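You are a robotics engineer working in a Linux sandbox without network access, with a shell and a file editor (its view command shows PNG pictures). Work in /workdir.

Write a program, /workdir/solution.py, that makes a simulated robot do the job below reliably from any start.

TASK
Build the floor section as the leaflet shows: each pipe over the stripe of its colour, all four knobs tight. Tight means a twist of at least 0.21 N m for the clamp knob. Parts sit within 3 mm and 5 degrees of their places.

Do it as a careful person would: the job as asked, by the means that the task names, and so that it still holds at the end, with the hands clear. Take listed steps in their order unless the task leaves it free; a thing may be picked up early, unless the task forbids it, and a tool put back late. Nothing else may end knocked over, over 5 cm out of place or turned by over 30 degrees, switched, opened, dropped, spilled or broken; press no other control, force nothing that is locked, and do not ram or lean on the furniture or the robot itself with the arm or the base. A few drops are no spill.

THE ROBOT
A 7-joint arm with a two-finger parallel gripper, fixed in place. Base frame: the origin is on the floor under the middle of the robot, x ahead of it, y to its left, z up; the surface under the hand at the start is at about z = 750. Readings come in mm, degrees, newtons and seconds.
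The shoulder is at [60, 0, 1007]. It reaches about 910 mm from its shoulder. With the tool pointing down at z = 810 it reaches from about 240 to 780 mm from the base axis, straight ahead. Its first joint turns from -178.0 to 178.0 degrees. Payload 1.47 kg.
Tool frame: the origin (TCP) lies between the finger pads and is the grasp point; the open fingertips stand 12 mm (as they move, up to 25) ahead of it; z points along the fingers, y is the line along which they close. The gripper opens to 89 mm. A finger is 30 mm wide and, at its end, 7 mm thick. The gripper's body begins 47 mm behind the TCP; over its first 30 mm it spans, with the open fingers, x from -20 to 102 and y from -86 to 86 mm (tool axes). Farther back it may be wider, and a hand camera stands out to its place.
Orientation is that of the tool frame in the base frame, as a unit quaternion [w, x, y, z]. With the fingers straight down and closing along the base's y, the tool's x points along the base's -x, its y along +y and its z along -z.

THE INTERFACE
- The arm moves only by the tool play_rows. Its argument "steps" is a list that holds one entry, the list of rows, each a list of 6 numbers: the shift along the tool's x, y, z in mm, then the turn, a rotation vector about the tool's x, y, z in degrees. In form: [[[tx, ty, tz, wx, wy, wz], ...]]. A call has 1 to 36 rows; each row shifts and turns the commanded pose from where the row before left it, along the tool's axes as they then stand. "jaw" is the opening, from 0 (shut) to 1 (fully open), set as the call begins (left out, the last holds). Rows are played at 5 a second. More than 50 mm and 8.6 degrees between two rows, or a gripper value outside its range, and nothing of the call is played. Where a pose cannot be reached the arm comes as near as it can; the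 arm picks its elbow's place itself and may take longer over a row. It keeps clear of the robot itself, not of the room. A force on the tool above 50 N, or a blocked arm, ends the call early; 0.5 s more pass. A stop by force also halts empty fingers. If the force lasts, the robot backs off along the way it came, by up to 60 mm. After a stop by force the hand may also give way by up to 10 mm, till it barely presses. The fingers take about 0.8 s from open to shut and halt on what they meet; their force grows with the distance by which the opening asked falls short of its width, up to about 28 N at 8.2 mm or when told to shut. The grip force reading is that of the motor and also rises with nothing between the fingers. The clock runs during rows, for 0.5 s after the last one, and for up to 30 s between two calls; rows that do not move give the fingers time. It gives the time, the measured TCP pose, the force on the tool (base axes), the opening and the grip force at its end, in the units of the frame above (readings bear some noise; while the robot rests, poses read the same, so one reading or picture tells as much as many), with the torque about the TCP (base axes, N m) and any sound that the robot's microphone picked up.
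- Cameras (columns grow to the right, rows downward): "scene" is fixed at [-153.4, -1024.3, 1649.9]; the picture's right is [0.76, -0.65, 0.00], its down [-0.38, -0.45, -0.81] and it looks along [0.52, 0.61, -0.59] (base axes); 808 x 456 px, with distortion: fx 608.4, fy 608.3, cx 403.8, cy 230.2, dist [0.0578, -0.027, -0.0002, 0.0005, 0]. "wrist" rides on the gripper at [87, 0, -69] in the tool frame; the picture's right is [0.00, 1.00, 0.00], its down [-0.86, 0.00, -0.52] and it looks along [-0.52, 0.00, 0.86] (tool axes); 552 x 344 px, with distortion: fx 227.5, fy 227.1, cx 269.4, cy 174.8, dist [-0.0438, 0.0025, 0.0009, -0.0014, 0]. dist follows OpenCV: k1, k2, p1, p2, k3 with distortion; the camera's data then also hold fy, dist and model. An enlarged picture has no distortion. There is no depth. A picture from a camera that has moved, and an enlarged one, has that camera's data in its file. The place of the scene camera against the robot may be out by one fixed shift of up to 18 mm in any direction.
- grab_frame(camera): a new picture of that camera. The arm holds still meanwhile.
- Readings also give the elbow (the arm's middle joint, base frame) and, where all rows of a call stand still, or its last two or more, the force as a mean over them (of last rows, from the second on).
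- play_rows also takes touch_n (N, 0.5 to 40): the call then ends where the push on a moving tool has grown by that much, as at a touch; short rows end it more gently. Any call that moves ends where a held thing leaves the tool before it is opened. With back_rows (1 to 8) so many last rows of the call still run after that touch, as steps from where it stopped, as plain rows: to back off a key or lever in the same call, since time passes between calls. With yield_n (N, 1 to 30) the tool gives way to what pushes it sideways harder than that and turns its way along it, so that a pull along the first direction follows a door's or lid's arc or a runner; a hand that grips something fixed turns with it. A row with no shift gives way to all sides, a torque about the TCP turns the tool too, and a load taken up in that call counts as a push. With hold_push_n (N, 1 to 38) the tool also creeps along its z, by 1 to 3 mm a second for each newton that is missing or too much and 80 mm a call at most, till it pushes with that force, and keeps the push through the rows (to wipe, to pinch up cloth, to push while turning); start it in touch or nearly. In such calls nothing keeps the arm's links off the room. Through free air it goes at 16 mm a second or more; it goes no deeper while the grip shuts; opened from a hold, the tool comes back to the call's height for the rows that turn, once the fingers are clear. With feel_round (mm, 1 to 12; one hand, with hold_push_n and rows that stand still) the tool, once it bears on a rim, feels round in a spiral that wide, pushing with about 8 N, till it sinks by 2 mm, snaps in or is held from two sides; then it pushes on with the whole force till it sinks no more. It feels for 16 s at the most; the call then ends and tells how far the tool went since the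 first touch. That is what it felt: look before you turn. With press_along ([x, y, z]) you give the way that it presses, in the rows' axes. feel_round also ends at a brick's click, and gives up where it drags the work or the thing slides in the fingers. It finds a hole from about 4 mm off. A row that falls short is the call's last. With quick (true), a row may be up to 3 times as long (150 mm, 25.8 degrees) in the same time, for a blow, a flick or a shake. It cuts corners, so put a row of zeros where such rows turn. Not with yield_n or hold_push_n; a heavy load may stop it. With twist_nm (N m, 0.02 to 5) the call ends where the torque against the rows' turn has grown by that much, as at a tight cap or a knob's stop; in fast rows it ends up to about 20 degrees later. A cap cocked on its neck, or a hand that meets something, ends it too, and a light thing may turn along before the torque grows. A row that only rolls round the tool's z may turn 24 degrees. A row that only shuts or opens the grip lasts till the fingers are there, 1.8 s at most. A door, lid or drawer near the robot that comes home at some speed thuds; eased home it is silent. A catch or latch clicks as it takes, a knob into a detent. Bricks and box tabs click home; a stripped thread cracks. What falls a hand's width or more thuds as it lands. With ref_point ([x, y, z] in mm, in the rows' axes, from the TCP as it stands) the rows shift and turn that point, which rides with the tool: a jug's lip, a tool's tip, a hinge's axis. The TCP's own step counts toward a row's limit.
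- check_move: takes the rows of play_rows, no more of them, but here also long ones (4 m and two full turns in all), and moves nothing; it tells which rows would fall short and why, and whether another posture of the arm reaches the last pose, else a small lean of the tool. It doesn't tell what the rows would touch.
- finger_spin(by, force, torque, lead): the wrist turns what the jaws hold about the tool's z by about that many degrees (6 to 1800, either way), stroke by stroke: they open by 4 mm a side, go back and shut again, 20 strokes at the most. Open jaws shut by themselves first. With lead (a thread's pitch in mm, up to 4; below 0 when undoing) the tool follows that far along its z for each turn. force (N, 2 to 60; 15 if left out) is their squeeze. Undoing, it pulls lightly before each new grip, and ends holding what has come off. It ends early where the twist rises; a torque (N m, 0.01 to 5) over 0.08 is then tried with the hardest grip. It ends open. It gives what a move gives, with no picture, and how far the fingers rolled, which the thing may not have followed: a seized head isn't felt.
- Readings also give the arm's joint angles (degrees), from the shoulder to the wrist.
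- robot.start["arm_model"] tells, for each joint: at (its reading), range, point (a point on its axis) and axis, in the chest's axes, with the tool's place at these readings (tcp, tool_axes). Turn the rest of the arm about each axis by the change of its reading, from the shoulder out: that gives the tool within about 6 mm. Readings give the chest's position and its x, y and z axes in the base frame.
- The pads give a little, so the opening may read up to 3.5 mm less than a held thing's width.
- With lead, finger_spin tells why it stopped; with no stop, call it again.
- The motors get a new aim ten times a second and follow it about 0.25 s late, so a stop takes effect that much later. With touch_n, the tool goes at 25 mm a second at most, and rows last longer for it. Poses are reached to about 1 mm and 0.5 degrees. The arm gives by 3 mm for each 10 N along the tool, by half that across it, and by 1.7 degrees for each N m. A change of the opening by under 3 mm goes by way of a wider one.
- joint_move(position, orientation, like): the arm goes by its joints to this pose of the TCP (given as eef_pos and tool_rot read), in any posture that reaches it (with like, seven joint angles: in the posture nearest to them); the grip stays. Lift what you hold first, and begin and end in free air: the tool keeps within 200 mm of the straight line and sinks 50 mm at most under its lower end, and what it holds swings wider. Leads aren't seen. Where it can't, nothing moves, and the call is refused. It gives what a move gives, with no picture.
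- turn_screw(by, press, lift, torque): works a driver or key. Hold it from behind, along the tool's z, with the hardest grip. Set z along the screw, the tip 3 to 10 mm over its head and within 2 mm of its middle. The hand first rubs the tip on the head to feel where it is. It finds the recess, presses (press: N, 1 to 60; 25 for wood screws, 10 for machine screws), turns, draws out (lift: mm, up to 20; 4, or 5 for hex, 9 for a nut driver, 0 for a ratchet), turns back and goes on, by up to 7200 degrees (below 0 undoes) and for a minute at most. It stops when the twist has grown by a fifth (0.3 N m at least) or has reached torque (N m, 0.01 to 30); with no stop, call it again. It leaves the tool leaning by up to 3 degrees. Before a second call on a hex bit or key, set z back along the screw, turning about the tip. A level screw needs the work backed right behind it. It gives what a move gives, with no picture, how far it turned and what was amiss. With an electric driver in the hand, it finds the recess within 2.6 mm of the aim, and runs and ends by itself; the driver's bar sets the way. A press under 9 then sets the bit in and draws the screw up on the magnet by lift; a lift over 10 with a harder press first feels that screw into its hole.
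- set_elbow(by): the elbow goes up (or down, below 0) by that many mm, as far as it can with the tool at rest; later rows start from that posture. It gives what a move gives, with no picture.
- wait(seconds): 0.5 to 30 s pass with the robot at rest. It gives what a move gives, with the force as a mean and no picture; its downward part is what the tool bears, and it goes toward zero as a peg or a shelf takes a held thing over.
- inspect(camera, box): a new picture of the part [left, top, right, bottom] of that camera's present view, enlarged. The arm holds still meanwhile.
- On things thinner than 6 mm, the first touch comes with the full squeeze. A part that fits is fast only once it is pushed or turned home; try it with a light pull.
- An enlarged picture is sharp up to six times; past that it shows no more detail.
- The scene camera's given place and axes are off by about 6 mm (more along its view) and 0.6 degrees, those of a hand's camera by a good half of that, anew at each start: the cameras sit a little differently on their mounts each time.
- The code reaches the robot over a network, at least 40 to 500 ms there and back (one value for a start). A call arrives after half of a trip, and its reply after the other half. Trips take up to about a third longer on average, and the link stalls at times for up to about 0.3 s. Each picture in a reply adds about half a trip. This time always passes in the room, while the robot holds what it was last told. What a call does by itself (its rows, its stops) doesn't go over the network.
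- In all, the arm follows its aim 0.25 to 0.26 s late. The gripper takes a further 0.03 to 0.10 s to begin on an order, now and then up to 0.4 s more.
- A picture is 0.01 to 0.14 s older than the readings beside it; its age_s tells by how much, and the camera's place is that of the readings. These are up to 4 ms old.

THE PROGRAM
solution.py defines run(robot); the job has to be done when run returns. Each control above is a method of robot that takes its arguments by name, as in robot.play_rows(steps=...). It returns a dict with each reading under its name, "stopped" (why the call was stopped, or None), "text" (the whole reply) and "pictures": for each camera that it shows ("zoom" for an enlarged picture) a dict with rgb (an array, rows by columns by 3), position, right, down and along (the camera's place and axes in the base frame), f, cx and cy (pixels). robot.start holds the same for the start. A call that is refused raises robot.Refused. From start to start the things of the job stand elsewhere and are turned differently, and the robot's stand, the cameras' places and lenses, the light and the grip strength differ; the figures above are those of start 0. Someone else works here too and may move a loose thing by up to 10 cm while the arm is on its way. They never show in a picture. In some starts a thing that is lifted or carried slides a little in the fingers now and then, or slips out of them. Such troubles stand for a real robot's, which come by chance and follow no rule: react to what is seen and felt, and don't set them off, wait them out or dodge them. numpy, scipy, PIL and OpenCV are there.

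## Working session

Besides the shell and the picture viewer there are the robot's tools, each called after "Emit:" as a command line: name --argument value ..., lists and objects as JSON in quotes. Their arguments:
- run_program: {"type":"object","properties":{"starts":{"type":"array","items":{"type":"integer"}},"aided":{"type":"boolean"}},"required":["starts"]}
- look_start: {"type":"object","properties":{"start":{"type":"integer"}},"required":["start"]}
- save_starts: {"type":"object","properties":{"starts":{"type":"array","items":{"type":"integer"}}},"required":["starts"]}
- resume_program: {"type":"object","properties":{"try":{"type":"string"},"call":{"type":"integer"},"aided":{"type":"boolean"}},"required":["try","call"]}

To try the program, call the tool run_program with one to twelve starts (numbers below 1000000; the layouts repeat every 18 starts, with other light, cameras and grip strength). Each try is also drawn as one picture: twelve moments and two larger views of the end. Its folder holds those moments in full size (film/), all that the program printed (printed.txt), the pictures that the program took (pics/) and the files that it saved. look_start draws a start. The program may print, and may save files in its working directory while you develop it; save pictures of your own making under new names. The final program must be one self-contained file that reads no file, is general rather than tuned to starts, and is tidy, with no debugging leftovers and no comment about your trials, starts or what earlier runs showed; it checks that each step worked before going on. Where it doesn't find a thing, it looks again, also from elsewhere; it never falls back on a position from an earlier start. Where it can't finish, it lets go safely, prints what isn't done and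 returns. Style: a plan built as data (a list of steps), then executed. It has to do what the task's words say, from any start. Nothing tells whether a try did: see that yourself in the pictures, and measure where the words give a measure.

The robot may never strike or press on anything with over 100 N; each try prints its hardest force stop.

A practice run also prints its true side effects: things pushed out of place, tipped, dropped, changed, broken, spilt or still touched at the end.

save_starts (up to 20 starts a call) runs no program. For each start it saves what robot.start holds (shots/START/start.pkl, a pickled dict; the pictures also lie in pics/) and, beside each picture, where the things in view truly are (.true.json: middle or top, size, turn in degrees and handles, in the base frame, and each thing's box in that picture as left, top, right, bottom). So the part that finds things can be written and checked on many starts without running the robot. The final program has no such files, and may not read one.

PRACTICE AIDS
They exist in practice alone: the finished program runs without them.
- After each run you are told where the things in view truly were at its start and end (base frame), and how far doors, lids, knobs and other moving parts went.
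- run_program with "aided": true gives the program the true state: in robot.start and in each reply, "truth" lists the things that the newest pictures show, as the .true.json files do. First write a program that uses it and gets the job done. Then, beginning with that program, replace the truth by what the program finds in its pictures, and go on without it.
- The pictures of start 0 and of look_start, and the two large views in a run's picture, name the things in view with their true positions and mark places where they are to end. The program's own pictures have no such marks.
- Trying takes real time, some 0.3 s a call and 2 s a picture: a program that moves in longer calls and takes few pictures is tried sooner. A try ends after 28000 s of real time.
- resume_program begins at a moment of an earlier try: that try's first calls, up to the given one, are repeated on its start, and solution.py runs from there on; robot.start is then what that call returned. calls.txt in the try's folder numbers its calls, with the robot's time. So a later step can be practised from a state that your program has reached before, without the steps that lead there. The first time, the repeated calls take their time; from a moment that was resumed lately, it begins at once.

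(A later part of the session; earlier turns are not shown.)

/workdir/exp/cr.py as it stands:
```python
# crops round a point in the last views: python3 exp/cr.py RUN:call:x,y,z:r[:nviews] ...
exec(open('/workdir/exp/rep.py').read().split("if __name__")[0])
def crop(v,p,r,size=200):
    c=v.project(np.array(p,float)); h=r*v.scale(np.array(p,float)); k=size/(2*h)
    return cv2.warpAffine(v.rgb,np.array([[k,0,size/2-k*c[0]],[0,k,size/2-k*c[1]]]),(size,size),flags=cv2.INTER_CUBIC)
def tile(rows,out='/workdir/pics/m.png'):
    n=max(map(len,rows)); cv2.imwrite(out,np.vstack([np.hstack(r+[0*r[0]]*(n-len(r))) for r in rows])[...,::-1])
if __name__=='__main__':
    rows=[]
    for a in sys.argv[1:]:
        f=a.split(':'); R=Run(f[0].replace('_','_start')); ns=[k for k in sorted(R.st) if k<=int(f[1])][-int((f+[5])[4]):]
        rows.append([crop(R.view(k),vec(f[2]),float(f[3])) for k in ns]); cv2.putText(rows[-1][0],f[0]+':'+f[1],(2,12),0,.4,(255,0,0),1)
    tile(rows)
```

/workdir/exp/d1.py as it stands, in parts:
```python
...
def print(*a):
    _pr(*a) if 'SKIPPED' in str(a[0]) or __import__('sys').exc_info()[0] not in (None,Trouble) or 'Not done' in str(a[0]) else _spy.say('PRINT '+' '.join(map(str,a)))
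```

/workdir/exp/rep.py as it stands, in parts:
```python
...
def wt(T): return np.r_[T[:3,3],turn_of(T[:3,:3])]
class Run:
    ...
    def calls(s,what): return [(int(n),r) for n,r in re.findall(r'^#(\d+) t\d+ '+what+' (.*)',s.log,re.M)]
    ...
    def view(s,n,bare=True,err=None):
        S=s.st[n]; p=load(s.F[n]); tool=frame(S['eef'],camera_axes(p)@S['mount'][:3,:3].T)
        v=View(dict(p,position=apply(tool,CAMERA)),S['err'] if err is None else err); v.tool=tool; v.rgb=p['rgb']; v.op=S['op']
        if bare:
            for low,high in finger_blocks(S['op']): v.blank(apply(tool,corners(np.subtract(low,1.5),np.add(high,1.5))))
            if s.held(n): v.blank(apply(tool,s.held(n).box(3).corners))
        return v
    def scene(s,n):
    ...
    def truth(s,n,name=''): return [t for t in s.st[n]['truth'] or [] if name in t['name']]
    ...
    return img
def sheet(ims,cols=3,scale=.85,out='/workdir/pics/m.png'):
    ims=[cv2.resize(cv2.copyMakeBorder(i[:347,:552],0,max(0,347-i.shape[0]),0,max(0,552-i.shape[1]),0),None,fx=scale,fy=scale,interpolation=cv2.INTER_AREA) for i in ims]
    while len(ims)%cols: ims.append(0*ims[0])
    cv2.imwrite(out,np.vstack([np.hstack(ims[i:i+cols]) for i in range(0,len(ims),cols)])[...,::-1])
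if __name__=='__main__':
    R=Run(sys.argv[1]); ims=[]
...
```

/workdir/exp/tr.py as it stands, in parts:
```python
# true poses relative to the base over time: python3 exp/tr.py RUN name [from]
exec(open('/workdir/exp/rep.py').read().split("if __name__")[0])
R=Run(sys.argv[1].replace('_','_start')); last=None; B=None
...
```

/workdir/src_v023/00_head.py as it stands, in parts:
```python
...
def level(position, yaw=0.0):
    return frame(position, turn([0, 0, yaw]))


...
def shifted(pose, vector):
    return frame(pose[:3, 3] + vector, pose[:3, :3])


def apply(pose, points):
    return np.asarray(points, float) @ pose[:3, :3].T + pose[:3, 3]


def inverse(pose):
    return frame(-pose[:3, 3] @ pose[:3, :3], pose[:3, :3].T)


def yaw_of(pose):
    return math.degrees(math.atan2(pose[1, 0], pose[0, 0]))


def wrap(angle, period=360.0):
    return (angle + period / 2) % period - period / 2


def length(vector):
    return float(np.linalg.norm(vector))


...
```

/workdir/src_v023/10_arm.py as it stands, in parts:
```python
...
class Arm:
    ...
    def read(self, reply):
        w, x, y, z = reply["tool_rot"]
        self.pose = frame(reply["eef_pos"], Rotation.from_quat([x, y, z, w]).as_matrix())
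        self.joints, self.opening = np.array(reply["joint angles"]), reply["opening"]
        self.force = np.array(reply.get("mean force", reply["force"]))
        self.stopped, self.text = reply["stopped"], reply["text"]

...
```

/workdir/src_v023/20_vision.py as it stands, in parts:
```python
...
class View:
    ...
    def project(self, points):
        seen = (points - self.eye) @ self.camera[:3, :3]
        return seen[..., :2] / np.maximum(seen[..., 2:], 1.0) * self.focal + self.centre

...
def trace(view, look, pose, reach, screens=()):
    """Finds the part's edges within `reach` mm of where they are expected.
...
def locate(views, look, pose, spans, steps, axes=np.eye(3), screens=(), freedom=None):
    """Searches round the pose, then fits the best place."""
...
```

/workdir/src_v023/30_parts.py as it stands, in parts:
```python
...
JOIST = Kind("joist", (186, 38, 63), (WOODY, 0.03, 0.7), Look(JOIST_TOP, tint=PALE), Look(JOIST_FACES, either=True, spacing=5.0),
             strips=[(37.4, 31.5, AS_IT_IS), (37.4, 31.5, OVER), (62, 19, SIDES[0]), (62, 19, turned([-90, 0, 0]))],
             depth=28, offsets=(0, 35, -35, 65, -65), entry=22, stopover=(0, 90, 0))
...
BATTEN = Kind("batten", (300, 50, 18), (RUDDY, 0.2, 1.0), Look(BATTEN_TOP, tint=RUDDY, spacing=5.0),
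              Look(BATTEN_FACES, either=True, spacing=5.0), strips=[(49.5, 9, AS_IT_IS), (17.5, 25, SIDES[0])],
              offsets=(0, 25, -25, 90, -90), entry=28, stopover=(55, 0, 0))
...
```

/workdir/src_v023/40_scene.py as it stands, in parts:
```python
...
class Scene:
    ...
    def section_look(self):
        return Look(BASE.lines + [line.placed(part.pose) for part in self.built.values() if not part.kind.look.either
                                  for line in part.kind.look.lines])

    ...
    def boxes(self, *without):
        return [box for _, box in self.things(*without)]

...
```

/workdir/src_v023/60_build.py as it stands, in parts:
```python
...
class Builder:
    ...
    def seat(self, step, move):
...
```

```bash
cd /workdir; awk -F'[# ]+' '$2>404 && $2<448' runs/023_start19/log.txt | cut -c1-200; echo; awk -F'[# ]+' '$2>396 && $2<421' runs/023_start20/log.txt | cut -c1-200
```

```text
   #405 t704 play_rows 20 {} [610.8, -432.7, 868.7] F[0.9, 0.5, 0.5] op23.0 g0.1 
#406 t704 aim_at guard sup 0.93 n 82
   #407 t706 play_rows 4 {'jaw': 0.651685393258427} [661.5, -425.3, 860.7] F[0.3, -0.5, 0.6] op57.7 g0.1 
   #408 t707 play_rows 1 {} [661.3, -425.0, 844.7] F[-0.3, 1.0, -0.3] op57.7 g0.0 
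   #409 t711 play_rows 16 {'touch_n': 4.0} [660.6, -425.4, 786.9] F[0.1, 0.3, 0.7] op57.7 g0.1 
   #410 t712 play_rows 1 {'jaw': 0.0} [660.6, -425.2, 787.7] F[0.5, 0.4, 2.5] op43.9 g27.7 
   #411 t714 play_rows 6 {} [660.9, -424.5, 872.4] F[-0.2, -0.2, -1.3] op43.9 g27.4 
#411 t714 take guard at [ 664.6 -425.1  759.3   -0.    -0.     8.9] cost 3.4 held [  -1.     0.    28.7 -179.3    0.   -15.7] TRUE-est [-0.6  0.1 -0.3] tilt 0
   #412 t717 play_rows 9 {} [494.6, -233.4, 929.9] F[0.3, -0.3, 0.0] op43.9 g27.1 
#413 t717 track_base True [498.92, -109.98, 90.25]
#414 t717 check_hold guard still 0.81 [ 0.3  0.  -0.6] r1.7 slid 0.81 [ 0.3  0.  -0.6] r1.7  TRUE-est [-0.5  0.5 -0.5] tilt 0
   #415 t718 play_rows 2 {} [496.1, -234.3, 893.7] F[0.2, 0.0, -0.6] op43.9 g27.2 
   #416 t720 play_rows 5 {'touch_n': 4.0} [495.6, -233.8, 881.4] F[-0.2, 0.0, -0.4] op43.9 g27.7 
   #417 t721 play_rows 1 {} [495.9, -235.3, 881.2] F[-0.4, -0.3, -1.0] op43.9 g27.9 
   #418 t722 play_rows 1 {} [496.0, -235.0, 880.5] F[0.4, -0.7, -1.5] op43.9 g28.0 
   #419 t722 play_rows 1 {} [495.8, -235.3, 880.3] F[0.0, -0.1, -1.2] op43.9 g27.3 
#419 t722 home_in [-0.36, 0.4, 0.58, -0.01, 0.15, -0.1] aim [0.6 0.6 0.4 0.1 0.1 0.3]
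   #420 t726 play_rows 11 {'touch_n': 7} [497.4, -234.8, 861.5] F[-0.4, 0.6, 0.7] op43.9 g27.4 ['stopped in row 11: TOUCH']
   #421 t727 play_rows 4 {'touch_n': 9} [497.3, -234.9, 861.2] F[1.5, 1.7, 5.5] op43.9 g27.4 
#421 t727 peck (0, 0) gap 1.3
#421 t727 centre -1.5
   #422 t728 play_rows 2 {} [495.9, -235.1, 861.7] F[2.6, -1.0, 0.2] op43.9 g27.6 
#422 t728 centre -0.0
   #423 t729 play_rows 1 {'jaw': 0.5719101123595506} [494.8, -235.6, 861.7] F[1.6, -0.6, 1.8] op50.5 g0.1 
   #424 t731 play_rows 6 {} [494.8, -234.6, 917.4] F[-0.5, 0.1, 0.8] op50.5 g0.0 
   #425 t732 play_rows 4 {} [444.8, -233.3, 941.1] F[0.5, -0.2, 0.4] op50.5 g0.1 
#427 t732 track_base True [498.67, -109.72, 90.21]
#427 t732 seat_fit guard 1 views 1 sup 0.87 n 82 d [-0.2  0.6  0. ]
#427 t732 PRINT fit guard 1: done
   #428 t736 play_rows 9 {} [366.2, -476.3, 868.9] F[-0.4, -0.2, 0.3] op50.5 g0.0 
#429 t736 aim_at guard sup 0.83 n 82
   #430 t737 play_rows 5 {'jaw': 0.651685393258427} [414.3, -501.8, 859.7] F[-0.2, 0.4, 0.0] op58.6 g0.1 
   #431 t738 play_rows 1 {} [413.4, -502.2, 845.7] F[0.3, -0.6, 0.1] op58.6 g0.0 
   #432 t742 play_rows 16 {'touch_n': 4.0} [413.9, -502.1, 786.9] F[0.3, 0.1, -0.5] op58.6 g0.0 
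   #433 t744 play_rows 1 {'jaw': 0.0} [414.0, -502.5, 787.4] F[0.2, -0.1, 2.2] op44.0 g27.7 
   #434 t746 play_rows 6 {} [412.8, -501.6, 872.6] F[-0.3, 0.5, -0.5] op44.0 g27.8 
#434 t746 take guard at [ 413.8 -502.5  759.3   -0.    -0.   152. ] cost 0.7 held [ -0.2   0.   28.1  -0.  179.8  -0. ] TRUE-est [-0.8  0.5 -0.3] tilt 0
   #435 t749 play_rows 13 {} [498.4, -109.3, 929.1] F[-0.6, -0.5, -1.1] op44.0 g27.2 
#436 t749 track_base True [498.98, -109.23, 90.18]
#437 t749 check_hold guard still 0.90 [ 0.1  0.1 -0.8] r0.8 slid 0.90 [ 0.1  0.1 -0.8] r0.8  TRUE-est [-0.3  0.3 -0. ] tilt 0
   #438 t750 play_rows 2 {} [499.0, -108.7, 892.2] F[0.5, 0.2, -0.6] op44.0 g28.0 
   #439 t752 play_rows 5 {'touch_n': 4.0} [499.3, -108.8, 880.1] F[0.6, 0.2, -0.3] op44.0 g27.7 
#439 t752 home_in [-0.03, -0.31, 0.26, -0.23, 0.05, -0.05] aim [0. 0. 0. 0. 0. 0.]
   #440 t755 play_rows 11 {'touch_n': 7} [499.2, -108.5, 860.9] F[0.3, -0.7, -0.3] op44.0 g27.6 ['stopped in row 11: TOUCH']
   #441 t757 play_rows 4 {'touch_n': 9} [499.0, -108.5, 860.8] F[0.2, -1.4, 4.9] op44.0 g27.6 
#441 t757 peck (0, 0) gap 1.4
#441 t757 centre -0.3
   #442 t759 play_rows 1 {'jaw': 0.5730337078651685} [498.8, -108.5, 860.8] F[-0.3, -0.2, 0.7] op51.7 g0.1 
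   #443 t760 play_rows 5 {} [498.5, -108.6, 915.5] F[0.2, 0.0, -0.2] op51.7 g0.0 
   #444 t762 play_rows 5 {} [443.9, -108.3, 940.9] F[0.2, -0.1, 0.1] op51.7 g0.1 
#446 t762 track_base True [498.79, -108.89, 90.21]
#446 t762 seat_fit guard 2 views 1 sup 0.94 n 82 d [ 0.6 -0.1  0. ]
#446 t762 PRINT fit guard 2: done
   #447 t768 play_rows 23 {} [317.0, -467.8, 869.7] F[0.3, -0.2, 0.0] op51.7 g0.1 

   #397 t701 play_rows 14 {} [429.5, 179.4, 1008.6] F[-0.5, 0.2, -0.6] op0.1 g20.6 
#398 t701 seat_fit red pipe 1 views 5 sup 0.89 n 371 d [ 0.3  0.2 -0.2]
#398 t701 seat_fit blue pipe 1 views 5 sup 0.92 n 393 d [-0.7 -0.3 -0.1]
#398 t701 review 5 views at [449.1 174. ] r248 10s GONE [] UNBUILT [] NEW guard [425.9 197.8 832.1] y7 t0 0.88 TRUE-est [ 1.1  0.2 -0.1] tilt 0 MISSING []
   #399 t718 play_rows 26 {} [373.0, 192.2, 941.7] F[0.5, 0.4, 0.3] op0.1 g20.0 
#400 t718 aim_at guard sup 0.96 n 82
   #401 t720 play_rows 6 {'jaw': 0.651685393258427} [429.9, 197.8, 915.9] F[-0.6, 0.2, -0.6] op57.4 g0.1 
   #402 t721 play_rows 2 {} [429.7, 198.1, 884.2] F[-0.5, -0.6, -0.1] op57.4 g0.0 
   #403 t724 play_rows 8 {'touch_n': 4.0} [429.9, 198.4, 859.4] F[0.8, 0.4, 1.7] op57.4 g0.0 
   #404 t725 play_rows 1 {'jaw': 0.0} [429.8, 198.3, 859.5] F[0.0, 0.2, 0.3] op44.1 g27.8 
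   #405 t727 play_rows 5 {} [429.9, 198.2, 930.0] F[0.5, -0.2, -0.8] op44.1 g27.8 
#405 t727 take guard at [426.2 197.7 832.1   0.2  -0.1   6.9] cost 4.5 held [  1.2   0.   27.7 179.3   0.  -15.9] TRUE-est [ 0.8  0.3 -0.1] tilt 0
   #406 t728 play_rows 3 {} [432.8, 198.4, 928.9] F[0.8, -0.2, -0.7] op44.1 g27.0 
#407 t728 track_base True [443.64, 73.81, -83.16]
#408 t728 check_hold guard still 0.74 [-0.  -0.   0.6] r-0.1 slid 0.74 [-0.  -0.   0.6] r-0.1  TRUE-est [ 1.8 -0.1 -0.5] tilt 0
   #409 t730 play_rows 2 {} [432.5, 199.3, 894.0] F[-0.1, -0.3, -1.2] op44.1 g27.4 
   #410 t732 play_rows 5 {'touch_n': 4.0} [432.9, 199.6, 882.2] F[0.7, 0.4, -1.2] op44.1 g27.2 
   #411 t732 play_rows 1 {} [432.7, 197.7, 880.7] F[-0.8, -0.7, -1.2] op44.1 g27.6 
   #412 t733 play_rows 1 {} [432.7, 198.9, 880.3] F[0.1, -0.2, -1.6] op44.1 g27.4 
   #413 t734 play_rows 1 {} [431.6, 198.4, 881.3] F[0.1, -0.1, -1.4] op44.1 g27.8 
#413 t734 home_in [-0.91, -0.22, -0.13, -0.44, -0.01, -0.03] aim [-0.9  1.2  0.3 -0.1  0.2 -0.2]
   #414 t737 play_rows 11 {'touch_n': 7} [432.0, 197.0, 861.7] F[0.4, 0.8, -0.1] op44.1 g27.5 ['stopped in row 11: TOUCH']
   #415 t739 play_rows 4 {'touch_n': 9} [432.0, 197.0, 861.7] F[-4.3, -1.9, 6.6] op44.1 g27.3 
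#415 t739 peck (0, 0) gap 1.7
#415 t739 centre 0.5
   #416 t740 play_rows 1 {'jaw': 0.5741573033707865} [432.0, 197.0, 861.6] F[-0.2, -0.2, 0.2] op51.8 g0.2 
   #417 t742 play_rows 6 {} [431.6, 197.8, 917.3] F[-0.1, -0.2, 0.1] op51.1 g0.1 
   #418 t744 play_rows 6 {} [375.4, 192.1, 941.3] F[-0.2, -0.4, 0.6] op51.7 g0.1 
#420 t744 track_base True [443.41, 73.16, -83.09]
#420 t744 seat_fit guard 1 views 1 sup 0.94 n 82 d [ 1.2 -1.   0. ]
#420 t744 PRINT fit guard 1: done
```

```bash
cd /workdir; cat src/10_arm.py
```

```text
# ----------------------------------------------------------------------------- the arm

FULL_OPENING = 89.0
CAMERA = np.array([87.0, 0.0, -69.0])  # its nominal place in the tool's axes


def tip_length(opening):
    """How far the fingertips stand ahead of the TCP; the fingers swing on 55 mm links."""
    sine = 0.645 - (FULL_OPENING - opening) / 110
    return 12 + 55 * (math.sqrt(1 - sine * sine) - 0.764)


def finger_blocks(opening):
    """The fingers and their links as blocks (low corner, high corner) in tool axes, the tips first."""
    gap, tip = opening / 2, tip_length(opening)
    finger = [(10, 7, 4, 0), (15, 7, 42, 3.5), (10, 13.5, 42, 12), (17, 19, 75, 39), (8, 33, 62, 48), (8, 42, 100, 60)]
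    return [((-x, min(s * gap, s * (gap + y)), tip - top), (x, max(s * gap, s * (gap + y)), tip - foot))
            for x, y, top, foot in finger for s in (-1, 1)]


BODY_BLOCKS = [((-21, -51, -80), (21, 51, -47)), ((-38, -51, -150), (38, 51, -77)), ((-57, -19, -120), (-30, 19, -77)),
               ((72, -19, -105), (108, 19, -58)), ((30, -9, -140), (80, 9, -85)), ((-46, -46, -300), (46, 46, -150))]
HAND_CORNERS = np.vstack([corners(*block) for block in finger_blocks(40)[:4] + BODY_BLOCKS])


@functools.cache
def hand_points(opening):
    """Points on the fingertips, and points on the rest of the hand."""
    fingers = finger_blocks(opening)
    return (np.vstack([shell(*block, 4) for block in fingers[:6]]),
            np.vstack([shell(*block, 10) for block in fingers[6:] + BODY_BLOCKS[:-1]] + [shell(*BODY_BLOCKS[-1], 20)]))


class Chain:
    """The kinematics of the arm, with the elbow kept up."""

    def __init__(self, start):
        model = start["arm_model"]
        chest = frame(start["chest position"], np.transpose(start["chest axes"]))
        self.zero, self.limits = np.array(model["at"]), np.array(model["range"]) + [3, -3]
        self.points = apply(chest, model["point"])
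        self.axes = unit(np.array(model["axis"]) @ chest[:3, :3].T)
        self.tool = chest @ frame(model["tcp"], Rotation.from_matrix(np.transpose(model["tool_axes"])).as_matrix())
        self.shoulder = self.points[0]

    def forward(self, joints):
        """The tool's pose, and a point and the axis of each joint."""
        moved, points, axes = np.eye(4), np.zeros((7, 3)), np.zeros((7, 3))
        for i in range(7):
            points[i], axes[i] = apply(moved, self.points[i]), moved[:3, :3] @ self.axes[i]
            rotation = turn(axes[i] * (joints[i] - self.zero[i]))
            moved = frame(points[i] - rotation @ points[i], rotation) @ moved
        return moved @ self.tool, points, axes

    def bearing(self, point):
        return math.degrees(math.atan2(point[1] - self.shoulder[1], point[0] - self.shoulder[0]))

    def radius(self, point):
        return length(point[:2] - self.shoulder[:2])

    def polar(self, pose):
        """Radius, bearing, height, heading against the bearing, and the two angles of lean."""
        bearing = self.bearing(pose[:3, 3])
        local = turn([0, 0, -bearing]) @ pose[:3, :3]
        lean = unit(np.cross(local[:, 2], UP)) * math.degrees(math.acos(min(1, -local[2, 2])))
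        return np.r_[self.radius(pose[:3, 3]), bearing, pose[2, 3], yaw_of(turn(-lean) @ local), lean[:2]]

    def from_polar(self, polar):
        radius, bearing, z, heading, *lean = polar
        return level([*self.shoulder[:2], z], bearing) @ frame([radius, 0, 0], turn([*lean, 0]) @ pointing(heading))

    def solve(self, pose, seed=None):
        """Joint angles that reach the pose with some room to spare, or None."""
        wrist = apply(pose, [0, 0, -247])
        if length(wrist - self.shoulder) > 730:
            return None
        if seed is None:
            bearing = self.bearing(wrist)
            seed = [bearing, 5, 0, 100, 0, 70, -self.polar(pose)[3]]
        joints = np.array(seed, float)
        for _ in range(30):
            now, points, axes = self.forward(joints)
            error = np.r_[(pose[:3, 3] - now[:3, 3]) / 5, turn_of(pose[:3, :3] @ now[:3, :3].T), -0.05 * joints[2]]
            if np.abs(error[:6]).max() < 0.1:
                return joints if length(points[4] - self.shoulder) < 642 and joints[5] > 12 else None
            slope = np.vstack([np.radians(np.cross(axes, now[:3, 3] - points).T) / 5, axes.T, 0.05 * np.eye(7)[2]])
            step = np.linalg.solve(slope.T @ slope + 1e-3 * np.eye(7), slope.T @ error)
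            joints = np.clip(joints + step * min(1, 25 / np.abs(step).max()), *self.limits.T)
        return None


def between(start, goal, stride, swing=8.0):
    """Poses on the straight way to the goal, at most `stride` mm and `swing` degrees apart."""
    shift, rotation = goal[:3, 3] - start[:3, 3], turn_of(goal[:3, :3] @ start[:3, :3].T)
    count = max(1, math.ceil(length(shift) / stride), math.ceil(length(rotation) / swing))
    return [frame(start[:3, 3] + shift * i / count, turn(rotation * i / count) @ start[:3, :3])
            for i in range(1, count + 1)]


def nearest_on(path, pose):
    """The pose on a path of rows that lies nearest to the given one."""
    poses = [point for a, b in zip(path, path[1:]) for point in [a, *between(a, b, 0.1)]]
    return min(poses, key=lambda point: length(point[:3, 3] - pose[:3, 3]))


class Arm:
    """Plays rows between absolute poses, and keeps the latest readings."""

    def __init__(self, robot):
        self.robot, self.chain = robot, Chain(robot.start)
        self.read(robot.start)
        self.aim = self.pose  # the commanded pose, from which rows count
        self.aim_known = True
        self.lately = self.pose  # where the tool was a moment before its last move ended

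    def read(self, reply):
        w, x, y, z = reply["tool_rot"]
        self.pose = frame(reply["eef_pos"], Rotation.from_quat([x, y, z, w]).as_matrix())
        self.joints, self.opening = np.array(reply["joint angles"]), reply["opening"]
        self.force = np.array(reply.get("mean force", reply["force"]))
        self.stopped, self.text = reply["stopped"], reply["text"]

    @staticmethod
    def rows(path):
        steps = [inverse(a) @ b for a, b in zip(path, path[1:])]
        return [[round(float(value), 4) for value in np.r_[step[:3, 3], turn_of(step[:3, :3])]] for step in steps]

    def play(self, poses, opening=None, **options):
        """Plays the poses as rows. True if nothing stopped them."""
        if opening is not None:
            options["jaw"] = opening / FULL_OPENING
        for first in range(0, len(poses), 36):
            path = [self.aim, *poses[first:first + 36]]
            self.read(self.robot.play_rows(steps=[self.rows(path)], **options))
            self.lately = path[max(0, int(np.argmin([apart(pose, self.pose) for pose in path])) - 2)]
            if "row's line" in self.text:
                self.aim = nearest_on(path, self.pose)
            elif self.stopped or "hold_push_n" in options:
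                self.aim, self.aim_known = self.pose, False
            else:
                self.aim = path[-1]
            if self.stopped:
                return False
        return True

    def move(self, goal, stride=45.0, **options):
        return self.play(between(self.aim, goal, stride), **options)

    def home_in(self, goal):
        """Nudges the aim till the tool is where it should be, to a few tenths of a mm."""
        for _ in range(3):
            miss = inverse(self.pose) @ goal
            if length((goal - self.pose)[:2, 3]) < 0.4 and length(turn_of(miss[:3, :3])) < 0.3:
                return
            self.move(self.aim @ miss, 4)

    def grip(self, opening):
        self.play([self.aim], opening)

    def spin(self, **options):
        self.read(self.robot.finger_spin(**options))
        self.aim, self.aim_known = self.pose, False

    def jump(self, goal):
        """Goes by the joints, into the posture with the elbow up; the aim is then known again."""
        joints = self.chain.solve(goal)
        if joints is None:
            return
        x, y, z, w = Rotation.from_matrix(goal[:3, :3]).as_quat()
        try:
            self.read(self.robot.joint_move(position=goal[:3, 3].tolist(), orientation=[w, x, y, z], like=joints.tolist()))
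        except self.robot.Refused:
            return
        self.aim, self.aim_known = (self.pose, False) if self.stopped else (goal, True)
```

```bash
cd /workdir; cat > exp/tb.py <<'EOF'
exec(open('/workdir/exp/rep.py').read().split("if __name__")[0])
def truebase(R,n):
    for k in sorted(R.st,key=lambda k:abs(k-n)):
        b=R.truth(k,'base')
        if b: E=R.st[n]['base']; return level([*b[0]['centre'][:2],E[2,3]],yaw_of(E)+wrap(b[0]['yaw']-yaw_of(E),180))
if __name__=='__main__':
    ims=[]
    for a in sys.argv[1:]:
        f=a.split(':'); R=Run(f[0].replace('_','_start')); n=int(f[1]); sc=R.scene(n); v=R.view(n); look=sc.section_look()
        fit=locate([v], look, sc.base, [4, 4, 0, 0, 0, 2], [1, 1, 1, 1, 1, 0.5], screens=sc.boxes())
        B=truebase(R,n); print(n,wt(inverse(B)@fit.pose),fit.support,fit.count,[(p.kind.name,wt(p.pose)[[0,1,5]]) for p in sc.built.values() if p.kind in (JOIST,BATTEN)])
        img=cv2.resize(v.rgb,None,fx=2,fy=2,interpolation=cv2.INTER_CUBIC)
        pts,nr,spots,sharp=trace(v,look,fit.pose,1.0,sc.boxes())
        for u,s in zip(v.project(apply(fit.pose,pts)),sharp): cv2.circle(img,tuple(np.round((u*2+.5)*16).astype(int)),18,(0,255,0) if s else (255,0,0),-1,cv2.LINE_AA,4)
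        ims.append(img)
    cv2.imwrite('/workdir/pics/m.png',np.vstack(ims)[...,::-1])
EOF
python3 exp/tb.py 023_22:511 023_22:589
```

```text
511 [-3.2  0.3  0.   0.   0.   0.4] 0.6025641025641025 390 [('joist', array([-125.3,    0.8,   89.9])), ('joist', array([-0.4,  0.7, 90.1])), ('joist', array([125.3,   0.4,  90. ])), ('batten', array([-0.6, 68.3, -0. ]))]
589 [-3.7  0.3  0.   0.   0.  -0.5] 0.8520408163265306 196 [('joist', array([-125.3,    0.8,   89.9])), ('joist', array([-0.4,  0.7, 90.1])), ('joist', array([125.3,   0.4,  90. ])), ('batten', array([-0.6, 68.3, -0. ])), ('batten', array([  3.1, -67.6,  -0.1]))]
```

View /workdir/pics/m.png

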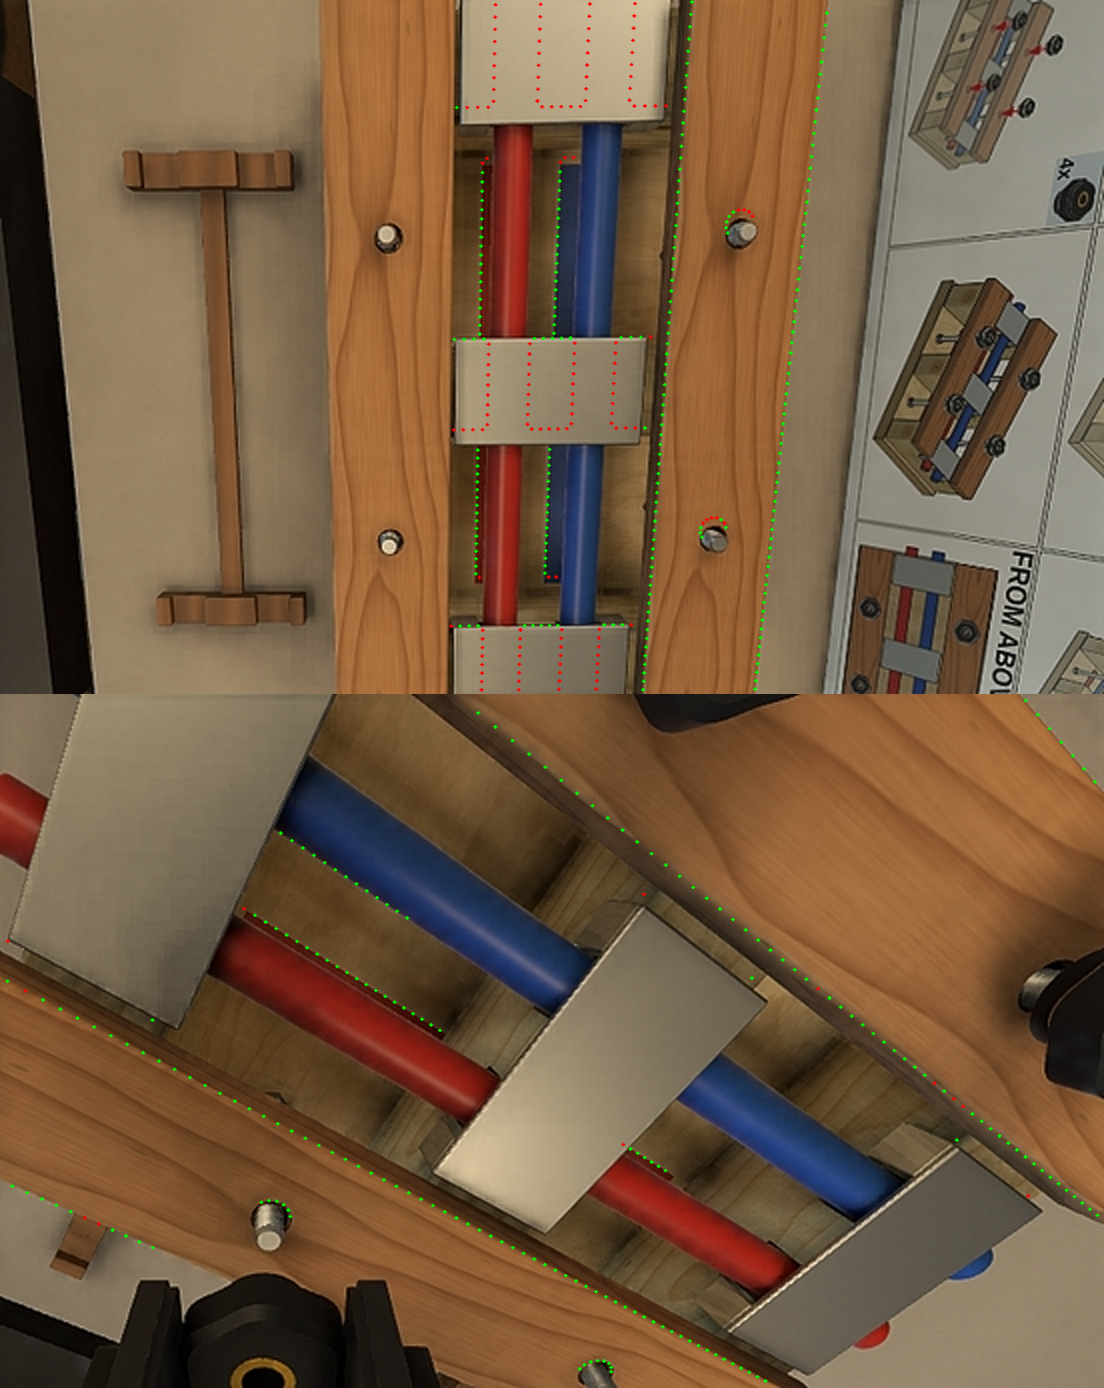

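```bash
cd /workdir; export OMP_NUM_THREADS=1; cat > exp/tb2.py <<'EOF'
# base tracking against the truth, from the true pose of everything built
exec(open('/workdir/exp/tb.py').read().split("if __name__=='__main__':")[0])
import collections
res=collections.defaultdict(list)
for d in sorted(glob.glob('/workdir/runs/023_start*')):
    R=Run(d.split('/')[-1]); 
    for n,_ in R.calls('track_base'):
        if n not in R.st or not R.truth(n,'base'): continue
        sc=R.scene(n); k=collections.Counter(p.kind.name for p in sc.built.values())
        stage='knobs' if k['batten']==2 else 'battens' if k['guard']==3 else 'guards' if k['joist']==3 else None
        if not stage: continue
        B=truebase(R,n); sc.base=B
        for st,p in sc.built.items():
            T=[t for t in R.truth(n,p.kind.name) if length(t['centre']-(B@st.seat)[:3,3])<12]
            p.pose=shifted(st.seat,[*(apply(inverse(B),T[0]['centre'])-st.seat[:3,3])[:2],0]) if T else st.seat
        v=R.view(n); fit=locate([v],sc.section_look(),B,[4, 4, 0, 0, 0, 2],[1,1,1,1,1,0.5],screens=sc.boxes())
        e=wt(inverse(B)@fit.pose)[[0,1,5]]; res[stage].append([*e,fit.support,fit.count])
        if np.abs(e[:2]).max()>2 or fit.support<0.55: print(d[-2:],n,stage,e,round(fit.support,2),fit.count)
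for s,a in res.items(): a=np.array(a); print(s,len(a),'rms',np.sqrt((a[:,:3]**2).mean(0)).round(2).tolist(),'max',np.abs(a[:,:3]).max(0),'sup',a[:,3].mean().round(2),a[:,3].min().round(2),'n',a[:,4].min())
EOF
python3 exp/tb2.py | tail -32; python3 exp/cr.py 023_22:589:359,4,867:14:1 023_22:511:359,4,867:14:1 023_19:761:566,-170,867:14:1 023_24:576:405,-19,867:14:1; python3 - <<'EOF'
import cv2,numpy as np
i=cv2.imread('/workdir/pics/m.png'); cv2.imwrite('/workdir/pics/m.png',np.hstack(np.split(i,4)))
EOF
```

```text
19 517 battens [0.4 0.6 0.1] 0.54 398
19 715 battens [ 2.7 -0.5  0.1] 0.54 393
20 530 battens [ 2.5 -0.3 -0.1] 0.59 398
22 490 battens [-0.4  0.   0.2] 0.55 336
22 511 battens [-3.7  0.6  0.4] 0.59 392
22 541 knobs [-2.8  1.3  0.4] 0.54 262
24 492 battens [-3.2 -0.1 -0.5] 0.55 387
27 510 battens [-0.1 -0.2 -0.3] 0.55 362
27 519 battens [-2.1 -0.  -0.8] 0.71 99
guards 66 rms [0.44, 0.37, 0.19] max [1.2 1.1 0.6] sup 0.81 0.61 n 163.0
battens 20 rms [1.56, 0.47, 0.34] max [3.7 1.2 0.8] sup 0.65 0.54 n 96.0
knobs 23 rms [0.93, 0.69, 0.41] max [2.8 1.3 0.7] sup 0.71 0.54 n 191.0
```

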